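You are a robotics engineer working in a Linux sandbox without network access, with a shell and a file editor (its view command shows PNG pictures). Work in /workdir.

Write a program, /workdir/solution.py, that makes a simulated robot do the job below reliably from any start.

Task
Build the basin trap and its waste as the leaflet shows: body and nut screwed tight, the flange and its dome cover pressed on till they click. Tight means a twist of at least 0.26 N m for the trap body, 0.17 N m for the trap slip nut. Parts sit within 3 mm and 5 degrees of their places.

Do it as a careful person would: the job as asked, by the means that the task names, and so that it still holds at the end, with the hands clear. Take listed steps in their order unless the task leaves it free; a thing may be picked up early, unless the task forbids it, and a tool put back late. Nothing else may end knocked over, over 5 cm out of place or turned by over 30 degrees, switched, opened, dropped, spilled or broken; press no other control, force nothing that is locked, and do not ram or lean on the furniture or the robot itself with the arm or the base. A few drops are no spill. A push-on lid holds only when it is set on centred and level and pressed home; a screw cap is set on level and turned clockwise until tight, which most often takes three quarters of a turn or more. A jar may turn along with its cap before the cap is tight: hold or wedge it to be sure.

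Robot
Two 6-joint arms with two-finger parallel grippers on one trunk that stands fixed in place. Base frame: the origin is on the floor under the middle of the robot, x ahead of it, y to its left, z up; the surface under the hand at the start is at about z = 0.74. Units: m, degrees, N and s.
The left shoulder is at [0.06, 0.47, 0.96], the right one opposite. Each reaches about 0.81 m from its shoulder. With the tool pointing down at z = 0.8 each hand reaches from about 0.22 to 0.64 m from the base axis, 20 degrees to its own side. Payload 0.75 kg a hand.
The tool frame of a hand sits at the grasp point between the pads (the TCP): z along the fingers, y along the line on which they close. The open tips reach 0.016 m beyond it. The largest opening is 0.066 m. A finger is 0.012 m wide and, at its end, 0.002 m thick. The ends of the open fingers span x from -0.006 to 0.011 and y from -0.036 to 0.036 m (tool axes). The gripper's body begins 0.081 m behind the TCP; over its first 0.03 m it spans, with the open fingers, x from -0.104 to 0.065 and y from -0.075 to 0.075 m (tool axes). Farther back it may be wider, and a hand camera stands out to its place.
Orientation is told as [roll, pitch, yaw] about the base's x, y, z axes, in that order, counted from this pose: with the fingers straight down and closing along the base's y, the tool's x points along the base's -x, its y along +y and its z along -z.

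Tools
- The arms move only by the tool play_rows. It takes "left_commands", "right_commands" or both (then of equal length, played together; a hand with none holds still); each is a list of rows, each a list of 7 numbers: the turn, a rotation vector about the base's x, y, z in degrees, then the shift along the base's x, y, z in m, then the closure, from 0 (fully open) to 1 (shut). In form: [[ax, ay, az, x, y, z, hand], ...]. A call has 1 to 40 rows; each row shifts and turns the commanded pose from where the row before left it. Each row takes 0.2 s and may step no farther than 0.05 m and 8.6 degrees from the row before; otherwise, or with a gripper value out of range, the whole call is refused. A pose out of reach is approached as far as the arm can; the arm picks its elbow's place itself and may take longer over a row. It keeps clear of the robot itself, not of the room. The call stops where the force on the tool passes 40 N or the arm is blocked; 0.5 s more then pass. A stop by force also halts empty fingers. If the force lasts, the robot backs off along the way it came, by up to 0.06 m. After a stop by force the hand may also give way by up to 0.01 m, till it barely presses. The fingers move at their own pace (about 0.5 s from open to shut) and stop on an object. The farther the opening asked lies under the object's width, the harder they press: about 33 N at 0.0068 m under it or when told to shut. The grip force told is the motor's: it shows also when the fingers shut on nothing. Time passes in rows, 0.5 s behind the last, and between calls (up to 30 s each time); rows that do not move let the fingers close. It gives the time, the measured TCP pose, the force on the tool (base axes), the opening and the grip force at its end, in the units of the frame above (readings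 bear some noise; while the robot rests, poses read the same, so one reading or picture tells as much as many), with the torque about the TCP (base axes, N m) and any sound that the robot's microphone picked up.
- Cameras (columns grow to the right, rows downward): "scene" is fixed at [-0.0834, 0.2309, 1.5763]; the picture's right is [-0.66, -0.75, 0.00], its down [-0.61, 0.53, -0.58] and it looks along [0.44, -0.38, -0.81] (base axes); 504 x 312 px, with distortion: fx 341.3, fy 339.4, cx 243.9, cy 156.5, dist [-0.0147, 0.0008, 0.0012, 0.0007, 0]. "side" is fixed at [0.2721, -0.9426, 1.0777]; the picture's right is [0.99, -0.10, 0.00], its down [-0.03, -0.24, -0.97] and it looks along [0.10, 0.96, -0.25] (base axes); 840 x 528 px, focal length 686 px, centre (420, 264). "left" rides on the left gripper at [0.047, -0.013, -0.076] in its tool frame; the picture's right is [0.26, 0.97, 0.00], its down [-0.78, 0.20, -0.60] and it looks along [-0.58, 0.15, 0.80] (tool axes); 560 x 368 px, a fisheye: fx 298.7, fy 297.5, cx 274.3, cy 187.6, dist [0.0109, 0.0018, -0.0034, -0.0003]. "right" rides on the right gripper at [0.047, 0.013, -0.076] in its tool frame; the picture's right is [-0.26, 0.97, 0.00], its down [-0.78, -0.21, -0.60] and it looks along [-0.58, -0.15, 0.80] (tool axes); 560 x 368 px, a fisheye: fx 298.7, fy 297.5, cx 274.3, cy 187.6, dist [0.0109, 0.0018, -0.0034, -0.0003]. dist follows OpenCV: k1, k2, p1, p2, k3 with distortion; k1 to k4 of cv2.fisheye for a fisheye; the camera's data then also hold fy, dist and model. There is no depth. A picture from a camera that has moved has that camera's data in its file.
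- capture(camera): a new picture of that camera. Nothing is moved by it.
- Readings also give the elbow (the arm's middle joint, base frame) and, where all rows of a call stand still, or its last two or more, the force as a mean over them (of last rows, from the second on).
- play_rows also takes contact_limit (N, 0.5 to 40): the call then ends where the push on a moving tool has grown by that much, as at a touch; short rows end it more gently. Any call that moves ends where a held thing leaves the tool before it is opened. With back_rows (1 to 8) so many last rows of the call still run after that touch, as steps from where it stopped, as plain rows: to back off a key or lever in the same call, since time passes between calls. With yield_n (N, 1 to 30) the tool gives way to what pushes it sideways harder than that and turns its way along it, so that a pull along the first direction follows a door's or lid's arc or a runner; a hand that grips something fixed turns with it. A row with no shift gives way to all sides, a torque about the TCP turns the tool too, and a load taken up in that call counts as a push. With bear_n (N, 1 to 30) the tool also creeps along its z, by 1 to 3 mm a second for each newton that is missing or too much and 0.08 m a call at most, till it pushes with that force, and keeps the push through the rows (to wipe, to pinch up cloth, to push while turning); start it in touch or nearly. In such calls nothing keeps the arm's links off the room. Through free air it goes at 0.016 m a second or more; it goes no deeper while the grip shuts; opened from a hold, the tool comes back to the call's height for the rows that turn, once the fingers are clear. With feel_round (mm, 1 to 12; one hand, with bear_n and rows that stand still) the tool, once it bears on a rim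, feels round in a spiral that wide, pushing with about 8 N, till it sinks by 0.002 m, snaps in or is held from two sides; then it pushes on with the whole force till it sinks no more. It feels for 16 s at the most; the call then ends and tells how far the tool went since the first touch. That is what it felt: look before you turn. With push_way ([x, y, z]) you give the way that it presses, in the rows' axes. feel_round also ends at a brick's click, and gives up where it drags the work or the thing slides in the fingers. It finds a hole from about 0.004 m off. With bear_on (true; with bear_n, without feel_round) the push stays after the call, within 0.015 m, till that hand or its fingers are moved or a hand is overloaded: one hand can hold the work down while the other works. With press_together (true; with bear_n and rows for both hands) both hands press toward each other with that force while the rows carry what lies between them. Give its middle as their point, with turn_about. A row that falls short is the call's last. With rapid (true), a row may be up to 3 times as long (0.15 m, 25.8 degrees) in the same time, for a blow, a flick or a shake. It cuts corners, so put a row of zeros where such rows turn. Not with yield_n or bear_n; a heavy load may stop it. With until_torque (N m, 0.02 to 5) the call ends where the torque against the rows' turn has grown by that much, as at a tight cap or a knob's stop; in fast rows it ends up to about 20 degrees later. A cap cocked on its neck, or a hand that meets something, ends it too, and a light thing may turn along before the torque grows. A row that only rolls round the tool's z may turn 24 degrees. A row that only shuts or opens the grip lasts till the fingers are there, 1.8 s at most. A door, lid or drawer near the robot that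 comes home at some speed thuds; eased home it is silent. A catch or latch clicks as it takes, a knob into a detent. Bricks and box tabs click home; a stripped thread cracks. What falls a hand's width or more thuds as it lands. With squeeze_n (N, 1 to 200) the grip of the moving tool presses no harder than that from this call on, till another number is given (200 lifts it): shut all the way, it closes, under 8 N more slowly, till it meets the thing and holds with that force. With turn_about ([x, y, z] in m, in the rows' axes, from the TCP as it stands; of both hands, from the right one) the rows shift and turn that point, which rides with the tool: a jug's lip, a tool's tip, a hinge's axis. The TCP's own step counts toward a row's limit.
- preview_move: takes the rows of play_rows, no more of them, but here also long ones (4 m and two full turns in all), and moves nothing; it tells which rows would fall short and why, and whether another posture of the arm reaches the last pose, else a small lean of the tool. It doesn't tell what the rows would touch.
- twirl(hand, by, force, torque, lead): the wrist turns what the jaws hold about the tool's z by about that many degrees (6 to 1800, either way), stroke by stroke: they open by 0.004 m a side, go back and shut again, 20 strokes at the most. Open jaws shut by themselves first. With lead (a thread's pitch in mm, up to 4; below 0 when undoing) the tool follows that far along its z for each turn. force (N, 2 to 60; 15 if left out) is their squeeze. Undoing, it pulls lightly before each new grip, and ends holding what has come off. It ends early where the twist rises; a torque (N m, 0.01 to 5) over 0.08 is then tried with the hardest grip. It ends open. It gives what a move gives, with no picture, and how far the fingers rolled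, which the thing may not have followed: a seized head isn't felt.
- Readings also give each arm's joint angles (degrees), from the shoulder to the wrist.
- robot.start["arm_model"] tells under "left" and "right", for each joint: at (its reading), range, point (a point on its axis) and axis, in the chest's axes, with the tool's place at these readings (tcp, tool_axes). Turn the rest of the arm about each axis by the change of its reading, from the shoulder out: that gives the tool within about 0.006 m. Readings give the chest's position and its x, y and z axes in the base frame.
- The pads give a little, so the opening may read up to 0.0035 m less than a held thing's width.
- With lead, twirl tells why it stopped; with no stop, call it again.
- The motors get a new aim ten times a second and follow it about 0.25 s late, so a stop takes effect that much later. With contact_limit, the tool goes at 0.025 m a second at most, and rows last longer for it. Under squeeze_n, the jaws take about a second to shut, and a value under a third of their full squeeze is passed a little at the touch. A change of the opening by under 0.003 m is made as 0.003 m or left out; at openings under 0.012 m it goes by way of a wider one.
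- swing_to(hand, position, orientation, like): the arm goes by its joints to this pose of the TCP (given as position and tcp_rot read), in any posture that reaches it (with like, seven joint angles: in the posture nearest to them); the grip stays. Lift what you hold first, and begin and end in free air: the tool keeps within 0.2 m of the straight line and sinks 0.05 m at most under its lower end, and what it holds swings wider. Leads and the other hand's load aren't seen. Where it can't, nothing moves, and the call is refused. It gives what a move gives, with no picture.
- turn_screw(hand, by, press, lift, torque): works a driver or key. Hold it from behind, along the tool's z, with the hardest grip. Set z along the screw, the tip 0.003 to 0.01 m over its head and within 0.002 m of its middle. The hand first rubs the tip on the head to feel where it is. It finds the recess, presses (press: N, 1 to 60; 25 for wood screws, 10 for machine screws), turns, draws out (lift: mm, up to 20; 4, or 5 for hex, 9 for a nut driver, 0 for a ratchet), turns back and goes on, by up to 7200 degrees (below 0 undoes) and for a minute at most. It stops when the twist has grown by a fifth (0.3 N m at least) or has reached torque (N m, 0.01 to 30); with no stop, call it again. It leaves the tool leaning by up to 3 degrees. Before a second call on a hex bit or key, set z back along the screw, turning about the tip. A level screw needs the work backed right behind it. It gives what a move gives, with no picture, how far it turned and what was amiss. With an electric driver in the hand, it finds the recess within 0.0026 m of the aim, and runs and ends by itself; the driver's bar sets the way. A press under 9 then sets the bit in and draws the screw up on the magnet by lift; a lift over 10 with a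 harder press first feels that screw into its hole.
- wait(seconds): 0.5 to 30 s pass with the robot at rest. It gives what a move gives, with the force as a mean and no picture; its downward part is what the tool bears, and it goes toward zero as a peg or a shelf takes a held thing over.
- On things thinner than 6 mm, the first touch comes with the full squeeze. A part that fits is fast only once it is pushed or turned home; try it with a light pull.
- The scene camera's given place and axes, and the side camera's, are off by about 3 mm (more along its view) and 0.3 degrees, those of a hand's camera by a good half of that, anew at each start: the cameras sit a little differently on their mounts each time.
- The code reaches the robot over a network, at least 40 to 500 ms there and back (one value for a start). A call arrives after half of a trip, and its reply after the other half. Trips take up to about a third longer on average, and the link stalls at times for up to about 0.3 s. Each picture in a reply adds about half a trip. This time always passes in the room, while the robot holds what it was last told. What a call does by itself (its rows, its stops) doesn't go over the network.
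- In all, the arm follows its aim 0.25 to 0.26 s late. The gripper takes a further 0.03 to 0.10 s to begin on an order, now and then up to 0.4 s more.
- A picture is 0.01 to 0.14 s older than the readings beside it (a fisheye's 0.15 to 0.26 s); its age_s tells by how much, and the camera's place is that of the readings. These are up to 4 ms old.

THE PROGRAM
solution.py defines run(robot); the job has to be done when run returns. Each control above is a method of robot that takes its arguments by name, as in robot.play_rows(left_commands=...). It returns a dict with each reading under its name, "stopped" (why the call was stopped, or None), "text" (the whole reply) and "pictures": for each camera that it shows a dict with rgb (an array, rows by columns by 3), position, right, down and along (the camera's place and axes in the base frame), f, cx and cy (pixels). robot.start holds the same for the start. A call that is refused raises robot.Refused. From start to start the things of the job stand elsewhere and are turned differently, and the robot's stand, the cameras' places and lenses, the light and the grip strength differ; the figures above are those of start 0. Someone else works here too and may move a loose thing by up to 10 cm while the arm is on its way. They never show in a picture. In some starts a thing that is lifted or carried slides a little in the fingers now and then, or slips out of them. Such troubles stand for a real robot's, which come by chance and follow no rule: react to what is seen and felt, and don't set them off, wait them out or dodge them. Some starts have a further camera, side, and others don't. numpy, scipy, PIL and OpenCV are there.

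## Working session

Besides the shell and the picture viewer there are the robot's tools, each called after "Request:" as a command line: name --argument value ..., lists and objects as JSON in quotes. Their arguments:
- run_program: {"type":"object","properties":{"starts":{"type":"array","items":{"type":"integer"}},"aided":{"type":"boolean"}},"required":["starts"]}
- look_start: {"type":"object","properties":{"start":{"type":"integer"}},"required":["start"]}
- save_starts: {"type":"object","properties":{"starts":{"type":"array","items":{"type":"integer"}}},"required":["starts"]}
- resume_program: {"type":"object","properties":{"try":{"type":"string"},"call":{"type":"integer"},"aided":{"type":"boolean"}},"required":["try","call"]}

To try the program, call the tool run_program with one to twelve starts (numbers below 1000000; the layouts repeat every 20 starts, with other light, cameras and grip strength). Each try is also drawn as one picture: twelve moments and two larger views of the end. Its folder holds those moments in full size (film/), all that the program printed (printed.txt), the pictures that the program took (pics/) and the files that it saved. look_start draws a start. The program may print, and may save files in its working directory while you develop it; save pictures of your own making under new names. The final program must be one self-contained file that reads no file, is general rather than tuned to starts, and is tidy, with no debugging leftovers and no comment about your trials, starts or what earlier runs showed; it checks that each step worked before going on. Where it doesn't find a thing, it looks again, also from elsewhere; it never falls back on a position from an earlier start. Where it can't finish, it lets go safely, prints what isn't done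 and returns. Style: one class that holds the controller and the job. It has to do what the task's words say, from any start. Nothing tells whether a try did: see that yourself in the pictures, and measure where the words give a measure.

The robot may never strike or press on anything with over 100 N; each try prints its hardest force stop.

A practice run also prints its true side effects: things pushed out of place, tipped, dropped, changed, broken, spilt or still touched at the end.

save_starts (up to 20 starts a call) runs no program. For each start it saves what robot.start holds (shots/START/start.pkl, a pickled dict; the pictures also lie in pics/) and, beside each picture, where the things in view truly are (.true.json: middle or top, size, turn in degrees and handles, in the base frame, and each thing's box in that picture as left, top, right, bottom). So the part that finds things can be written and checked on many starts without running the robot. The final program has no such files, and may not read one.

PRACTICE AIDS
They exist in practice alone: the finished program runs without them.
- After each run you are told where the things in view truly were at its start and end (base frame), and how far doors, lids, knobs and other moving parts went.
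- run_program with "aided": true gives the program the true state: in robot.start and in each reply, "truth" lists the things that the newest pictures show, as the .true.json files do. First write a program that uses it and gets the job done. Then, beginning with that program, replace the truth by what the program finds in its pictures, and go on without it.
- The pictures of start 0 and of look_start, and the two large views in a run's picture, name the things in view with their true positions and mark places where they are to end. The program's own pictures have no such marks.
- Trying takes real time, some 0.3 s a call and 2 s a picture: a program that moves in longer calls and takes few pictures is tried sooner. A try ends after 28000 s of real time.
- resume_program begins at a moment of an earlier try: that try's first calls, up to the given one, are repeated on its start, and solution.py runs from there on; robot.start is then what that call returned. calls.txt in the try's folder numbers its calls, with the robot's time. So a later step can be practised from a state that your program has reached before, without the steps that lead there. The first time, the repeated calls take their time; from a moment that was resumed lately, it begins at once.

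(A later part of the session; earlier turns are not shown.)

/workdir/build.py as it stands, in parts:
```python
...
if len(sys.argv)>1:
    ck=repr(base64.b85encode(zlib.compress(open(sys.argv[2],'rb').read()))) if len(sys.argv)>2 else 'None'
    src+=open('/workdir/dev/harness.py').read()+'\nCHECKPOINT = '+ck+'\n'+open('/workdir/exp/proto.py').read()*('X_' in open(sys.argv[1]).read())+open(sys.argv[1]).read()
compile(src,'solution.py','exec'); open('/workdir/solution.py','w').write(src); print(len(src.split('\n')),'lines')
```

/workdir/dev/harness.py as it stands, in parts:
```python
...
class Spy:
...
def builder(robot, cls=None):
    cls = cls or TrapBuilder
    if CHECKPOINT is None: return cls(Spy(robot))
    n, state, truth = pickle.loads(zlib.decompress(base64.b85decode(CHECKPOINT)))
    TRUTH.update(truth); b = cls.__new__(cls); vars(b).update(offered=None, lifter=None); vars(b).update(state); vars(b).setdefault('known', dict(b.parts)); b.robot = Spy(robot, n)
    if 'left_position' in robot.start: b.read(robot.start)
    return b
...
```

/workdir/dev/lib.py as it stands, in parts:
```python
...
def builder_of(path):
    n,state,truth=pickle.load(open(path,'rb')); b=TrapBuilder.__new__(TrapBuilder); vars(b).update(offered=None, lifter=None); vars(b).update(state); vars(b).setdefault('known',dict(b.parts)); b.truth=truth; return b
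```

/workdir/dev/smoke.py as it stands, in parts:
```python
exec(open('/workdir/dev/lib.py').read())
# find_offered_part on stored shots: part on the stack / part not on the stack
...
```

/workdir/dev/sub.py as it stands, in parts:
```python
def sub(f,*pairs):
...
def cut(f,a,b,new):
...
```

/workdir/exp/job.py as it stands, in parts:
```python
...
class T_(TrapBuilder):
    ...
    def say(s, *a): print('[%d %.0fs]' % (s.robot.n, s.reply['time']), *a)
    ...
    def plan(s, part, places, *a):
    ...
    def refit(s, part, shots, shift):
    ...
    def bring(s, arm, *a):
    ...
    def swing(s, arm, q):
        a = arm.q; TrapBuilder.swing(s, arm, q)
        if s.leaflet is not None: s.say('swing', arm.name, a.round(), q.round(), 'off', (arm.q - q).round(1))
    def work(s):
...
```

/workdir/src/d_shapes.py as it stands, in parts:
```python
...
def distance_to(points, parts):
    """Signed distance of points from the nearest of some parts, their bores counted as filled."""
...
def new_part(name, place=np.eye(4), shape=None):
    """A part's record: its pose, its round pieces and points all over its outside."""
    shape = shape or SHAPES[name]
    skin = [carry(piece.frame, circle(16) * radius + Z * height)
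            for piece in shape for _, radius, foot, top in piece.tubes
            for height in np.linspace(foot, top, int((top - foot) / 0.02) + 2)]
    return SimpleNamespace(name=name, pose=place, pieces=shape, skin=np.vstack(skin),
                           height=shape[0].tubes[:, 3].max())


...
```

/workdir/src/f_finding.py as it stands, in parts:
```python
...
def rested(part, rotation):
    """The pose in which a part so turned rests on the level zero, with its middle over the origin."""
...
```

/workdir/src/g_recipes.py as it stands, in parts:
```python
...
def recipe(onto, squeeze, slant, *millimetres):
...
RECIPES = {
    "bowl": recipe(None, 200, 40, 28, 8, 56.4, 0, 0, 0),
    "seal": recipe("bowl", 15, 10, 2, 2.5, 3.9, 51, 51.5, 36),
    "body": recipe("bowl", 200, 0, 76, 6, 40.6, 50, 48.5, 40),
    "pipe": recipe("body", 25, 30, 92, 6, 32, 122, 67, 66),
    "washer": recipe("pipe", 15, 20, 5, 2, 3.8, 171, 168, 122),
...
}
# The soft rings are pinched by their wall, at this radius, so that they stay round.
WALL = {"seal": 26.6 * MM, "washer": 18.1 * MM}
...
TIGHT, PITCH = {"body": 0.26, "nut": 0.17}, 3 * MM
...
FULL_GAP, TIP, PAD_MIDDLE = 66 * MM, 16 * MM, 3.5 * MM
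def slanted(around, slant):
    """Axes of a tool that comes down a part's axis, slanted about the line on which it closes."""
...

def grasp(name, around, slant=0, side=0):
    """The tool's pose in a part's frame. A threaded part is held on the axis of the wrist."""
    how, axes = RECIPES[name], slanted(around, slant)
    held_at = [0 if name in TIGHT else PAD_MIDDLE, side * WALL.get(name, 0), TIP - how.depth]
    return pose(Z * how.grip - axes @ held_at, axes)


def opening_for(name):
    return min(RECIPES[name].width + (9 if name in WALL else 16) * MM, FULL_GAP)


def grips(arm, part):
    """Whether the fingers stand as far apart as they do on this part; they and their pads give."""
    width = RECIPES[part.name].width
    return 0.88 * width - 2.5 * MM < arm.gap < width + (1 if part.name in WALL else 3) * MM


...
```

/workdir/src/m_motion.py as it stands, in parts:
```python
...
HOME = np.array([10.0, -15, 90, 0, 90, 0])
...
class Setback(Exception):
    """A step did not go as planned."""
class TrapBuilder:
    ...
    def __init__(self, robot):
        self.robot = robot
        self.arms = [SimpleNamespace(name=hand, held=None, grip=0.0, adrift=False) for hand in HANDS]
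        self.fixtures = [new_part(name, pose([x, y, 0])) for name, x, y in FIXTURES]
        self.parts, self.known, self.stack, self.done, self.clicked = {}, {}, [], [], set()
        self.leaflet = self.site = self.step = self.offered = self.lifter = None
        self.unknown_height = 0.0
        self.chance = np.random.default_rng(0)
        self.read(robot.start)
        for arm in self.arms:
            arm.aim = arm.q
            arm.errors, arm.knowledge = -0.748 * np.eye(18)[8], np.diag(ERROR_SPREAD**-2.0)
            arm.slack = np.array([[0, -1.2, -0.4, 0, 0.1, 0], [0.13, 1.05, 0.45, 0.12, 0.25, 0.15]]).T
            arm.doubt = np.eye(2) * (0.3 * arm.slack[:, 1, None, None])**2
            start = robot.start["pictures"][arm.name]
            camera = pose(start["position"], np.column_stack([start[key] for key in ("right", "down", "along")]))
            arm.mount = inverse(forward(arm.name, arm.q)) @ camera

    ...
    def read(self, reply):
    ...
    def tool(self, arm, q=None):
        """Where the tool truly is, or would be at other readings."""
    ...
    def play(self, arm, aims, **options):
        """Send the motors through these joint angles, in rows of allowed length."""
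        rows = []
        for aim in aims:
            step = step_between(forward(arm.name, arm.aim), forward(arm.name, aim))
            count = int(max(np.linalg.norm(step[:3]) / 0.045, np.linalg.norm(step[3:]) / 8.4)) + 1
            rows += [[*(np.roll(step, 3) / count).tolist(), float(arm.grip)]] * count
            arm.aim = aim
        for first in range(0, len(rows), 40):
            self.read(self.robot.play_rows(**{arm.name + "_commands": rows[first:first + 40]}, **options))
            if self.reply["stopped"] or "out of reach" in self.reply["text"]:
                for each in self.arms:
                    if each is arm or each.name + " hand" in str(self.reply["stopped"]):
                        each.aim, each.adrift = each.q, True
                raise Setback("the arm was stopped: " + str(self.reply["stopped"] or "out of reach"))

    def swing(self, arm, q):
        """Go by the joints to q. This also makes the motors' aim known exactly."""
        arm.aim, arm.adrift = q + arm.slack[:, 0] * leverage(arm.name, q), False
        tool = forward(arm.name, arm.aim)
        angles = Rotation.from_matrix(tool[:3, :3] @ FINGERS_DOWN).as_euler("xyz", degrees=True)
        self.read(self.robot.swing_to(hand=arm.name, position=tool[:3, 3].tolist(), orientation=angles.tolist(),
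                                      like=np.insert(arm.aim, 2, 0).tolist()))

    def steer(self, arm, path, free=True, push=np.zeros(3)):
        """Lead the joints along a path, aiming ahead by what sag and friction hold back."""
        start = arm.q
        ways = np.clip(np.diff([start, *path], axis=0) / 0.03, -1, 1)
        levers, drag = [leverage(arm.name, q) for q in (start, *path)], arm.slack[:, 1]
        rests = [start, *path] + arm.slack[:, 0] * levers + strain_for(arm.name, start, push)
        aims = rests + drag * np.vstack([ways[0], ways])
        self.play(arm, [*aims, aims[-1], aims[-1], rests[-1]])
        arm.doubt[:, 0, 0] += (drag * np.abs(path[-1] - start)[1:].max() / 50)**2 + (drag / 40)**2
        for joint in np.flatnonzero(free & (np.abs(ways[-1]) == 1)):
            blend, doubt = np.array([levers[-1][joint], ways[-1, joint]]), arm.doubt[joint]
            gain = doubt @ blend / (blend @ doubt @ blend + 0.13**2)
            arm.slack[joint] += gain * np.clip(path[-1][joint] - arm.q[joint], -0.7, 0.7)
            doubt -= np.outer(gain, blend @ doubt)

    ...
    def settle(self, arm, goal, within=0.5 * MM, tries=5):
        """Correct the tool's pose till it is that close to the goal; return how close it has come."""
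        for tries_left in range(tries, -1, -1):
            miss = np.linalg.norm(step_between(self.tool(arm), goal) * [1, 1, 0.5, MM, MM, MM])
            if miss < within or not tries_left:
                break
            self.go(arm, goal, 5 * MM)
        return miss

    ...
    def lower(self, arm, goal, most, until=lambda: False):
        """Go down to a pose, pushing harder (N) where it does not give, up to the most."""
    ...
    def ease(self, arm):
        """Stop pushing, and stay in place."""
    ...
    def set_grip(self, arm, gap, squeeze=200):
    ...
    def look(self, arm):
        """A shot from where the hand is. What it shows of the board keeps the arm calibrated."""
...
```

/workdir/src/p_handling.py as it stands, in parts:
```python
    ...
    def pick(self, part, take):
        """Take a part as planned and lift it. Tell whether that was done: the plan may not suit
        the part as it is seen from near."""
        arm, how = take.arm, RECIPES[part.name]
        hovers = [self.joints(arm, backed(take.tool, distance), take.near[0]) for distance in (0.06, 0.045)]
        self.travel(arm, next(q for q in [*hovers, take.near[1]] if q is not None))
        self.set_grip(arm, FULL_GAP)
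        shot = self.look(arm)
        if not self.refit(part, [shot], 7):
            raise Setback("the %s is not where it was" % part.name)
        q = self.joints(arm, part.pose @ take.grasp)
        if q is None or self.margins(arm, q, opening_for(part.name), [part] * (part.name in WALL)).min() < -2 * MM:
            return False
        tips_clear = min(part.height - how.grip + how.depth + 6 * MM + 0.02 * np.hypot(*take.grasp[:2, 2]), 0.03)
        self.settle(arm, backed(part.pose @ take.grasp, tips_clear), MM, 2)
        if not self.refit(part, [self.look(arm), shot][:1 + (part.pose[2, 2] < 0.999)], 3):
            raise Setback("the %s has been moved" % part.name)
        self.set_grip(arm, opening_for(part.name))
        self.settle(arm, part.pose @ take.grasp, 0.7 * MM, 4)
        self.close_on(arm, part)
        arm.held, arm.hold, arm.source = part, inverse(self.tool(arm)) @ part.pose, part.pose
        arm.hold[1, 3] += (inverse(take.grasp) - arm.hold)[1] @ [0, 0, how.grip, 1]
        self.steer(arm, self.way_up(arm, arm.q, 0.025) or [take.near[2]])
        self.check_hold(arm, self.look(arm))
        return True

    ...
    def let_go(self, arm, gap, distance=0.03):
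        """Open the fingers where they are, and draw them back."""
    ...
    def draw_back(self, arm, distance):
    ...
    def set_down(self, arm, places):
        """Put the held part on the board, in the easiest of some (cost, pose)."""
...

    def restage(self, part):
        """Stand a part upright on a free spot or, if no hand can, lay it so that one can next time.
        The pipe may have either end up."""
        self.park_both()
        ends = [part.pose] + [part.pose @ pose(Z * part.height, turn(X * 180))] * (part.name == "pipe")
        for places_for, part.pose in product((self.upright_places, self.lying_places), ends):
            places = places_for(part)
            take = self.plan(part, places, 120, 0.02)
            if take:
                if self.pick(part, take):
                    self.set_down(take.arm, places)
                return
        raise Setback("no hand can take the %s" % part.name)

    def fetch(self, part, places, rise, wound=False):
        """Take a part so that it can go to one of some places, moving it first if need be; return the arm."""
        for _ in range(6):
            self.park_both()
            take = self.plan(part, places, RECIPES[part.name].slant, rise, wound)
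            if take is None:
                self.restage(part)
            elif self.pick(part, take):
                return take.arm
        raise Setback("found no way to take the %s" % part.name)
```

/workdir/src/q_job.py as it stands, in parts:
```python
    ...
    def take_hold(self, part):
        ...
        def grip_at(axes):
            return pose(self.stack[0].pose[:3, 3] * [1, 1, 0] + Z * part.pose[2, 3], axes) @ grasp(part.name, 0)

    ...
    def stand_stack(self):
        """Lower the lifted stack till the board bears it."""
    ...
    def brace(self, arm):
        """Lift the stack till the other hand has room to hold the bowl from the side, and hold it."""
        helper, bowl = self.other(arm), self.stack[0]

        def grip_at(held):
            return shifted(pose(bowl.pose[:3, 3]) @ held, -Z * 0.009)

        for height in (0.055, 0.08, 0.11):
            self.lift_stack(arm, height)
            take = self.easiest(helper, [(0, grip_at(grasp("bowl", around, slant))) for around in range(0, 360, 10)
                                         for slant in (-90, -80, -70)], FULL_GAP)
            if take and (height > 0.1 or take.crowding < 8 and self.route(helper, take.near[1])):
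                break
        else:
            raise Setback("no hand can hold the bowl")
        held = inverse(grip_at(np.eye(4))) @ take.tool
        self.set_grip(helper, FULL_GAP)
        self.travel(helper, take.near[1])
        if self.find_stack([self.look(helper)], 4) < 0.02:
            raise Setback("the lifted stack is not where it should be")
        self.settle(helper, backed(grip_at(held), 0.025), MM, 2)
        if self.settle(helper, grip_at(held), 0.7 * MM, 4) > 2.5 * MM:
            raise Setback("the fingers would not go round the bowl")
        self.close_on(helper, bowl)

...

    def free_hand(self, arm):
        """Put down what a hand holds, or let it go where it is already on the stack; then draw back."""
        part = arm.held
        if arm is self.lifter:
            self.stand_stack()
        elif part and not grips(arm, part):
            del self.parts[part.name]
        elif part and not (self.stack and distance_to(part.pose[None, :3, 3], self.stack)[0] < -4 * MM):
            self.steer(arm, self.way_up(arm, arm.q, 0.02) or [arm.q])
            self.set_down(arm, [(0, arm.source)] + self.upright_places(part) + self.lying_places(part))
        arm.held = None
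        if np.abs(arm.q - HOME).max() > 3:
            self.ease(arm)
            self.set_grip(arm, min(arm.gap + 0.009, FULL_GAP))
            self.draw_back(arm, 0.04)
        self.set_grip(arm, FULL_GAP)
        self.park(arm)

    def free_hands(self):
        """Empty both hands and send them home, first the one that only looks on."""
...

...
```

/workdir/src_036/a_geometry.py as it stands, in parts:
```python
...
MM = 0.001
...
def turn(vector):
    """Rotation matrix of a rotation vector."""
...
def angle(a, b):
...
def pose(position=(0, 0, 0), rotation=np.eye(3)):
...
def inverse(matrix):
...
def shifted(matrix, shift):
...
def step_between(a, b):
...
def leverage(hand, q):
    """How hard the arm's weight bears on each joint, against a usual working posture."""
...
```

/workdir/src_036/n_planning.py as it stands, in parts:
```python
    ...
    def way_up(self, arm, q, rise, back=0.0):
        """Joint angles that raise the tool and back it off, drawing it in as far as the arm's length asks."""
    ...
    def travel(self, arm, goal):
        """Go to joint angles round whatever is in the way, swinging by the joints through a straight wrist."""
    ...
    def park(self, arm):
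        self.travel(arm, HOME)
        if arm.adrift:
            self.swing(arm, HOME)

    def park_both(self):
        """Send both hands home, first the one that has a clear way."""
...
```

```bash
cd /workdir && cat > /tmp/e4.py <<'EOF'
exec(open('/workdir/dev/sub.py').read())
import re
sub('src/m_motion.py',
('''        for joint in np.flatnonzero(free & (np.abs(ways[-1]) == 1)):
            blend, doubt = np.array([levers[-1][joint], ways[-1, joint]]), arm.doubt[joint]
            gain = doubt @ blend / (blend @ doubt @ blend + 0.13**2)
            arm.slack[joint] += gain * np.clip(path[-1][joint] - arm.q[joint], -0.7, 0.7)
''','''        for joint in np.flatnonzero(free & (np.abs(ways[-1]) == 1) & (levers[-1] > 0.45)):
            blend, doubt = np.array([levers[-1][joint], ways[-1, joint]]), arm.doubt[joint]
            short = np.clip(path[-1][joint] - arm.q[joint], -0.7, 0.7)
            doubt[0, 0] += max(abs(short) - 0.5, 0)**2
            gain = doubt @ blend / (blend @ doubt @ blend + 0.13**2)
            arm.slack[joint] += gain * short
'''),
('''        """Correct the tool's pose till it is that close to the goal; return how close it has come."""
        for tries_left in range(tries, -1, -1):
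            miss = np.linalg.norm(step_between(self.tool(arm), goal) * [1, 1, 0.5, MM, MM, MM])
            if miss < within or not tries_left:
                break
''','''        """Correct the tool's pose till it is that close to the goal or, after so many tries, nearly so;
        return how close it has come."""
        for leeway in [1] * tries + [2, 2.5, 3, np.inf]:
            miss = np.linalg.norm(step_between(self.tool(arm), goal) * [1, 1, 0.5, MM, MM, MM])
            if miss < within * leeway:
                break
'''),
('''        arm.aim, arm.adrift = q + arm.slack[:, 0] * leverage(arm.name, q), False
''','''        arm.aim, arm.rows = q + arm.slack[:, 0] * leverage(arm.name, q), 0
'''),
('''            arm.aim = aim
        for first''','''            arm.aim = aim
        arm.rows += len(rows)
        for first'''),
('''each.aim, each.adrift = each.q, True''','''each.aim, each.rows = each.q, np.inf'''),
('grip=0.0, adrift=False)','grip=0.0, rows=0)'))
sub('src/n_planning.py',
('''        self.travel(arm, HOME)
        if arm.adrift:
''','''        """Send a hand home. Over many rows, or at a stop, the motors' aim strays from what is known of it."""
        self.travel(arm, HOME)
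        if arm.rows > 100:
'''))
# the recipe rides on the part's record
sub('src/d_shapes.py',
('''    """A part's record: its pose, its round pieces and points all over its outside."""''','''    """A part's record: its pose, its round pieces, points all over its outside and how it is handled."""'''),
('''height=shape[0].tubes[:, 3].max())''','''height=shape[0].tubes[:, 3].max(), how=RECIPES.get(name))'''))
sub('src/g_recipes.py',
('''# The soft rings are''','''# Upside down, these are taken by their foot instead.
UPTURNED = {"body": recipe(None, 200, 0, 8, 6, 58.4), "flange": recipe(None, 25, 0, 10, 6, 37.6)}
# The soft rings are'''),
('''def grasp(name, around, slant=0, side=0):''','''def grasp(part, around, slant=0, side=0):'''),
('''    how, axes = RECIPES[name], slanted(around, slant)
    held_at = [0 if name in TIGHT else PAD_MIDDLE, side * WALL.get(name, 0), TIP - how.depth]
    return pose(Z * how.grip - axes @ held_at, axes)''','''    axes = slanted(around, slant)
    held_at = [0 if part.name in TIGHT else PAD_MIDDLE, side * WALL.get(part.name, 0), TIP - part.how.depth]
    return pose(Z * part.how.grip - axes @ held_at, axes)'''),
('''def opening_for(name):
    return min(RECIPES[name].width + (9 if name in WALL else 16) * MM, FULL_GAP)''','''def opening_for(part):
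    return min(part.how.width + (9 if part.name in WALL else 16) * MM, FULL_GAP)'''),
('''    width = RECIPES[part.name].width
    return 0.88 * width - 2.5 * MM < arm.gap < width + (1 if part.name in WALL else 3) * MM''','''    return 0.88 * part.how.width - 2.5 * MM < arm.gap < part.how.width + (1 if part.name in WALL else 3) * MM'''))
for f in ('o_stock','p_handling','q_job'):
    p='/workdir/src/%s.py'%f; s=open(p).read()
    s=s.replace('RECIPES[part.name]','part.how').replace('opening_for(part.name)','opening_for(part)').replace('opening_for(name)','opening_for(part)').replace('grasp(name, around','grasp(part, around').replace('grasp(part.name, 0)','grasp(part, 0)').replace('grasp("bowl", around','grasp(bowl, around')
    open(p,'w').write(s)
sub('src/p_handling.py',
('''        arm.held, arm.hold, arm.source = part, inverse(self.tool(arm)) @ part.pose, part.pose
''','''        arm.held, arm.hold, arm.source = part, inverse(self.tool(arm)) @ part.pose, self.tool(arm)
'''),
('''        self.steer(arm, self.way_up(arm, arm.q, 0.025) or [take.near[2]])
''','''        self.steer(arm, self.way_up(arm, arm.q, 0.025) or [take.near[2]])
        arm.over_source = arm.q
'''),
('''        tips_clear = min(part.height - how.grip + how.depth + 6 * MM + 0.02 * np.hypot(*take.grasp[:2, 2]), 0.03)
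''','''        stands_out = part.height - how.grip if take.grasp[2, 2] < 0 else how.grip
        tips_clear = min(stands_out + how.depth + 6 * MM + 0.02 * np.hypot(*take.grasp[:2, 2]), 0.03)
'''),
('''        self.let_go(arm, opening_for(part))
        self.set_grip(arm, FULL_GAP)
        if not self.refit(part, [self.look(arm)], 4):''','''        self.let_go(arm, opening_for(part))
        self.set_grip(arm, FULL_GAP)
        if not self.refit(part, [self.look(arm)], 4):'''))
cut('src/p_handling.py','    def restage','    def fetch','''    def restage(self, part):
        """Stand a part upright on a free spot or, if no hand can, lay it so that one can next time.
        The pipe may have either end up."""
        self.park_both()
        upturned = part.pose[2, 2] < -0.7
        part.how = UPTURNED.get(part.name, part.how) if upturned else part.how
        ends = [part.pose] + [part.pose @ pose(Z * part.height, turn(X * 180))] * (part.name == "pipe")
        for places_for, part.pose in product((self.upright_places, self.lying_places), ends):
            places = places_for(part)
            take = self.plan(part, places, 160 if upturned else 120, 0.02)
            if take:
                if self.pick(part, take):
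                    self.set_down(take.arm, places)
                part.how = RECIPES[part.name]
                return
        raise Setback("no hand can take the %s" % part.name)

''')
cut('src/q_job.py','    def free_hand(','    def free_hands','''    def put_back(self, arm):
        """Take a held part back to where it was picked up."""
        self.steer(arm, self.way_up(arm, arm.q, 0.02) or [arm.q])
        self.travel(arm, arm.over_source)
        self.settle(arm, shifted(arm.source, Z * 0.012), MM, 2)
        self.offered = None
        self.lower(arm, arm.source, 3)

    def free_hand(self, arm):
        """Put down what a hand holds, or let it go where it is already on the stack; then draw back."""
        part = arm.held
        if arm is self.lifter:
            self.stand_stack()
        elif part and arm.gap < 0.25 * part.how.width:
            del self.parts[part.name]
        elif part and not (self.stack and distance_to(part.pose[None, :3, 3], self.stack)[0] < -4 * MM):
            self.put_back(arm)
        arm.held = None
        if np.abs(arm.q - HOME).max() > 3:
            self.ease(arm)
            self.set_grip(arm, min(arm.gap + 0.009, FULL_GAP))
            self.draw_back(arm, 0.04)
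        self.set_grip(arm, FULL_GAP)
        self.park(arm)

''')
sub('dev/lib.py',("b.truth=truth; return b","b.truth=truth; [vars(p).setdefault('how',RECIPES.get(p.name)) for p in b.parts.values()]; [vars(a).setdefault('rows',0) for a in b.arms]; return b"))
sub('dev/harness.py',("; b.robot = Spy(robot, n)","; b.robot = Spy(robot, n); [vars(p).update(how=RECIPES.get(p.name)) for p in b.parts.values()]; [vars(a).setdefault('rows', 0) for a in b.arms]"))
sub('exp/job.py',("        if s.leaflet is not None: s.say('swing'","        if s.leaflet is not None and (np.abs(q - HOME).max() > 0 or np.abs(a - q).max() > 2 or np.abs(arm.q - q).max() > 2): s.say('swing'"))
EOF
python /tmp/e4.py; grep -n "RECIPES\[" src/*.py; grep -n "adrift\|opening_for\|grasp(" src/*.py exp/job.py; cat dev/smoke.py
```

```text
src/o_stock.py:44:        loose, seat = self.parts.get(self.step), RECIPES[self.step].seat
src/o_stock.py:154:        base = self.parts[RECIPES[self.step].onto].pose
src/p_handling.py:150:                part.how = RECIPES[part.name]
src/q_job.py:41:        part, base = arm.held, self.parts[RECIPES[self.step].onto]
src/g_recipes.py:43:def grasp(part, around, slant=0, side=0):
src/g_recipes.py:50:def opening_for(part):
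src/p_handling.py:7:        gap, but = opening_for(part), [part] * (name in WALL)
src/p_handling.py:10:            tools = [off_floor(part.pose @ grasp(part, around, slant, side)) for around in range(0, 360, 15)]
src/p_handling.py:32:        if q is None or self.margins(arm, q, opening_for(part), [part] * (part.name in WALL)).min() < -2 * MM:
src/p_handling.py:39:        self.set_grip(arm, opening_for(part))
src/p_handling.py:69:                           opening_for(part), rise, self.stack * (part.name in WALL), wound)
src/p_handling.py:87:        self.let_go(arm, opening_for(part))
src/q_job.py:132:            return pose(self.stack[0].pose[:3, 3] * [1, 1, 0] + Z * part.pose[2, 3], axes) @ grasp(part, 0)
src/q_job.py:194:            take = self.easiest(helper, [(0, grip_at(grasp(bowl, around, slant))) for around in range(0, 360, 10)
src/q_job.py:274:            self.let_go(arm, opening_for(part))
exec(open('/workdir/dev/lib.py').read())
# find_offered_part on stored shots: part on the stack / part not on the stack
for ck,step,a,c in (('07_pipe','pipe',560,600),('08_washer','washer',520,720),('14_basket','basket',1000,1200)):
    b=builder_of(rundir(38,45)+'/ck_%s.pkl'%ck); b.step=b.offered=step
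    sh=[s for s in load_shots(38,45,a-60,c) if s.tag==step]
    for s in sh: prepare(s)
    print(step,[(s.n,s.hand) for s in sh])
    for use in (sh[-2:],):
        b=builder_of(rundir(38,45)+'/ck_%s.pkl'%ck); b.step=b.offered=step
        it=iter(use); b.view=lambda *a:[next(it)]; b.park=lambda arm:None
        b.parts[step].worth=0.1
        b.find_offered_part(); print('  ->',[p.name for p in b.stack],b.parts[step].pose[:3,3]*1e3)
```

```bash
cd /workdir && cat > dev/upt.py <<'EOF'
exec(open('/workdir/dev/lib.py').read())
for name,ck in (('flange','041_start61/ck_work2.pkl'),('nut','041_start43/ck_work3.pkl'),('bowl','041_start43/ck_work1.pkl'),('body','041_start64/ck_work1.pkl'),('dome','041_start55/ck_work4.pkl')):
  for spot in ([-.034,-.185,0],[.06,.09,0],[-.04,.31,-.008]):
    b=builder_of('/workdir/runs/'+ck)
    for arm in b.arms: arm.q=HOME.copy(); arm.held=None; arm.gap=.066
    b.parts={k:p for k,p in b.parts.items() if k in b.done}
    part=b.parts[name]=new_part(name); part.pose=shifted(rested(part,turn(X*180)),spot); out=[]
    b.park_both=lambda:None
    def pick(part,take):
        arm=take.arm; arm.held=part; arm.hold=inverse(take.grasp); out.append('%s slant %.0f lean %.0f cost %.0f'%(arm.name,angle(take.grasp[:3,2],-Z),angle(take.tool[:3,2],-Z),take.cost)); return True
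    def set_down(arm,places):
        b.travel=lambda *a:None; part.pose=b.bring(arm,places,.02); arm.held=None; out.append('-> tilt %.0f at %s |'%(angle(part.pose[:3,2],Z),(part.pose[:3,3]*1e3).round()))
    b.pick=pick; b.set_down=set_down; t=time.time()
    try:
        for k in range(3):
            if part.pose[2,2]<.9: b.restage(part)
    except Setback as e: out.append(str(e))
    print(name,spot,*out,'t%d'%(time.time()-t))
EOF
python dev/upt.py
```

```text
flange [-0.034, -0.185, 0] right slant 110 lean 70 cost 7 -> tilt 78 at [-109. -151.   20.] | right slant 40 lean 45 cost 23 -> tilt 0 at [-112. -216.    0.] | t3
flange [0.06, 0.09, 0] right slant 120 lean 60 cost 15 -> tilt 78 at [-107. -213.   20.] | right slant 40 lean 45 cost 23 -> tilt 0 at [-112. -216.    0.] | t3
flange [-0.04, 0.31, -0.008] no hand can take the flange t1
nut [-0.034, -0.185, 0] no hand can take the nut t1
nut [0.06, 0.09, 0] no hand can take the nut t1
nut [-0.04, 0.31, -0.008] no hand can take the nut t1
bowl [-0.034, -0.185, 0] right slant 120 lean 60 cost 10 -> tilt 90 at [ -45. -188.   28.] | right slant 40 lean 50 cost 14 -> tilt 0 at [-112. -216.    0.] | t3
bowl [0.06, 0.09, 0] right slant 130 lean 50 cost 27 -> tilt 90 at [ -94. -211.   28.] | right slant 40 lean 56 cost 26 -> tilt 0 at [-112. -216.    0.] | t3
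bowl [-0.04, 0.31, -0.008] no hand can take the bowl t1
body [-0.034, -0.185, 0] right slant 110 lean 70 cost 11 -> tilt 94 at [  -4. -197.   30.] | right slant 40 lean 54 cost 13 -> tilt 0 at [-112.   24.   -0.] | t3
body [0.06, 0.09, 0] left slant 120 lean 60 cost 10 -> tilt 94 at [-74.   8.  30.] | left slant 80 lean 14 cost 10 -> tilt 0 at [-112.   24.    0.] | t3
body [-0.04, 0.31, -0.008] left slant 120 lean 60 cost 7 -> tilt 94 at [-97. -14.  30.] | left slant 40 lean 56 cost 15 -> tilt 0 at [-112.   24.    0.] | t3
dome [-0.034, -0.185, 0] right slant 120 lean 60 cost 19 -> tilt 90 at [-131. -115.   26.] | right slant 90 lean 0 cost 1 -> tilt 90 at [-131. -115.   26.] | right slant 90 lean 0 cost 1 -> tilt 90 at [-131. -115.   26.] | t9
dome [0.06, 0.09, 0] right slant 130 lean 50 cost 17 -> tilt 90 at [-130. -175.   26.] | right slant 90 lean 0 cost 1 -> tilt 90 at [-131. -115.   26.] | right slant 90 lean 0 cost 1 -> tilt 90 at [-131. -115.   26.] | t8
dome [-0.04, 0.31, -0.008] no hand can take the dome t1
```

```bash
cd /workdir && sed -i 's/UPTURNED = {"body": recipe(None, 200, 0, 8, 6, 58.4), "flange"/UPTURNED = {"nut": recipe(None, 25, 0, 6, 5, 51), "flange"/' src/g_recipes.py && python dev/upt.py | head -6; python build.py exp/job.py; python -m pyflakes solution.py 2>/dev/null | head; python dev/smoke.py
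```

```text
flange [-0.034, -0.185, 0] right slant 110 lean 70 cost 7 -> tilt 78 at [-109. -151.   20.] | right slant 40 lean 45 cost 23 -> tilt 0 at [-112. -216.    0.] | t3
flange [0.06, 0.09, 0] right slant 120 lean 60 cost 15 -> tilt 78 at [-107. -213.   20.] | right slant 40 lean 45 cost 23 -> tilt 0 at [-112. -216.    0.] | t3
flange [-0.04, 0.31, -0.008] no hand can take the flange t1
nut [-0.034, -0.185, 0] right slant 120 lean 60 cost 8 -> tilt 90 at [ -79. -208.   26.] | right slant 40 lean 50 cost 17 -> tilt 0 at [-112. -228.    0.] | t4
nut [0.06, 0.09, 0] no hand can take the nut t1
nut [-0.04, 0.31, -0.008] no hand can take the nut t1
2310 lines
pipe [(526, 'left'), (529, 'left'), (536, 'left'), (539, 'right'), (540, 'left'), (541, 'right'), (544, 'left'), (545, 'right'), (560, 'left'), (561, 'right'), (566, 'left'), (568, 'right')]
  -> ['bowl', 'seal', 'body', 'pipe'] [-110.97  -82.14   66.46]
washer [(573, 'left'), (576, 'left'), (585, 'left'), (588, 'right'), (589, 'left'), (590, 'right'), (593, 'left'), (594, 'right'), (597, 'left'), (598, 'right'), (603, 'left'), (605, 'right')]
  -> ['bowl', 'seal', 'body', 'pipe', 'washer'] [-109.78  -82.34  123.12]
basket [(1016, 'left'), (1019, 'left'), (1026, 'left'), (1029, 'right'), (1030, 'left'), (1031, 'right'), (1034, 'left'), (1035, 'right'), (1046, 'left'), (1047, 'right'), (1052, 'left'), (1054, 'right')]
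  -> ['bowl', 'seal', 'body', 'pipe', 'washer', 'ring', 'nut', 'flange', 'basket'] [-111.04  -83.15  177.98]
```

```bash
cd /workdir && ls && wc -l src/*.py solution.py && ls runs | tail -5 && cat build.py
```

```text
build.py
dev
exp
pics
runs
shots
solution.py
src
src_036
start0
v
   176 src/a_geometry.py
    73 src/b_pictures.py
    77 src/c_calibration.py
   200 src/d_shapes.py
    99 src/e_fitting.py
   240 src/f_finding.py
    76 src/g_recipes.py
   227 src/m_motion.py
   140 src/n_planning.py
   193 src/o_stock.py
   163 src/p_handling.py
   342 src/q_job.py
     4 src/z_run.py
  2309 solution.py
  4319 total
041_start49
041_start52
041_start55
041_start61
041_start64
"""python build.py [exp.py [checkpoint.pkl]] -> solution.py"""
import sys,glob,base64,zlib
src=''.join(open(f).read() for f in sorted(glob.glob('/workdir/src/*.py')) if len(sys.argv)==1 or 'z_run' not in f)
if len(sys.argv)>1:
    ck=repr(base64.b85encode(zlib.compress(open(sys.argv[2],'rb').read()))) if len(sys.argv)>2 else 'None'
    src+=open('/workdir/dev/harness.py').read()+'\nCHECKPOINT = '+ck+'\n'+open('/workdir/exp/proto.py').read()*('X_' in open(sys.argv[1]).read())+open(sys.argv[1]).read()
compile(src,'solution.py','exec'); open('/workdir/solution.py','w').write(src); print(len(src.split('\n')),'lines')
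```

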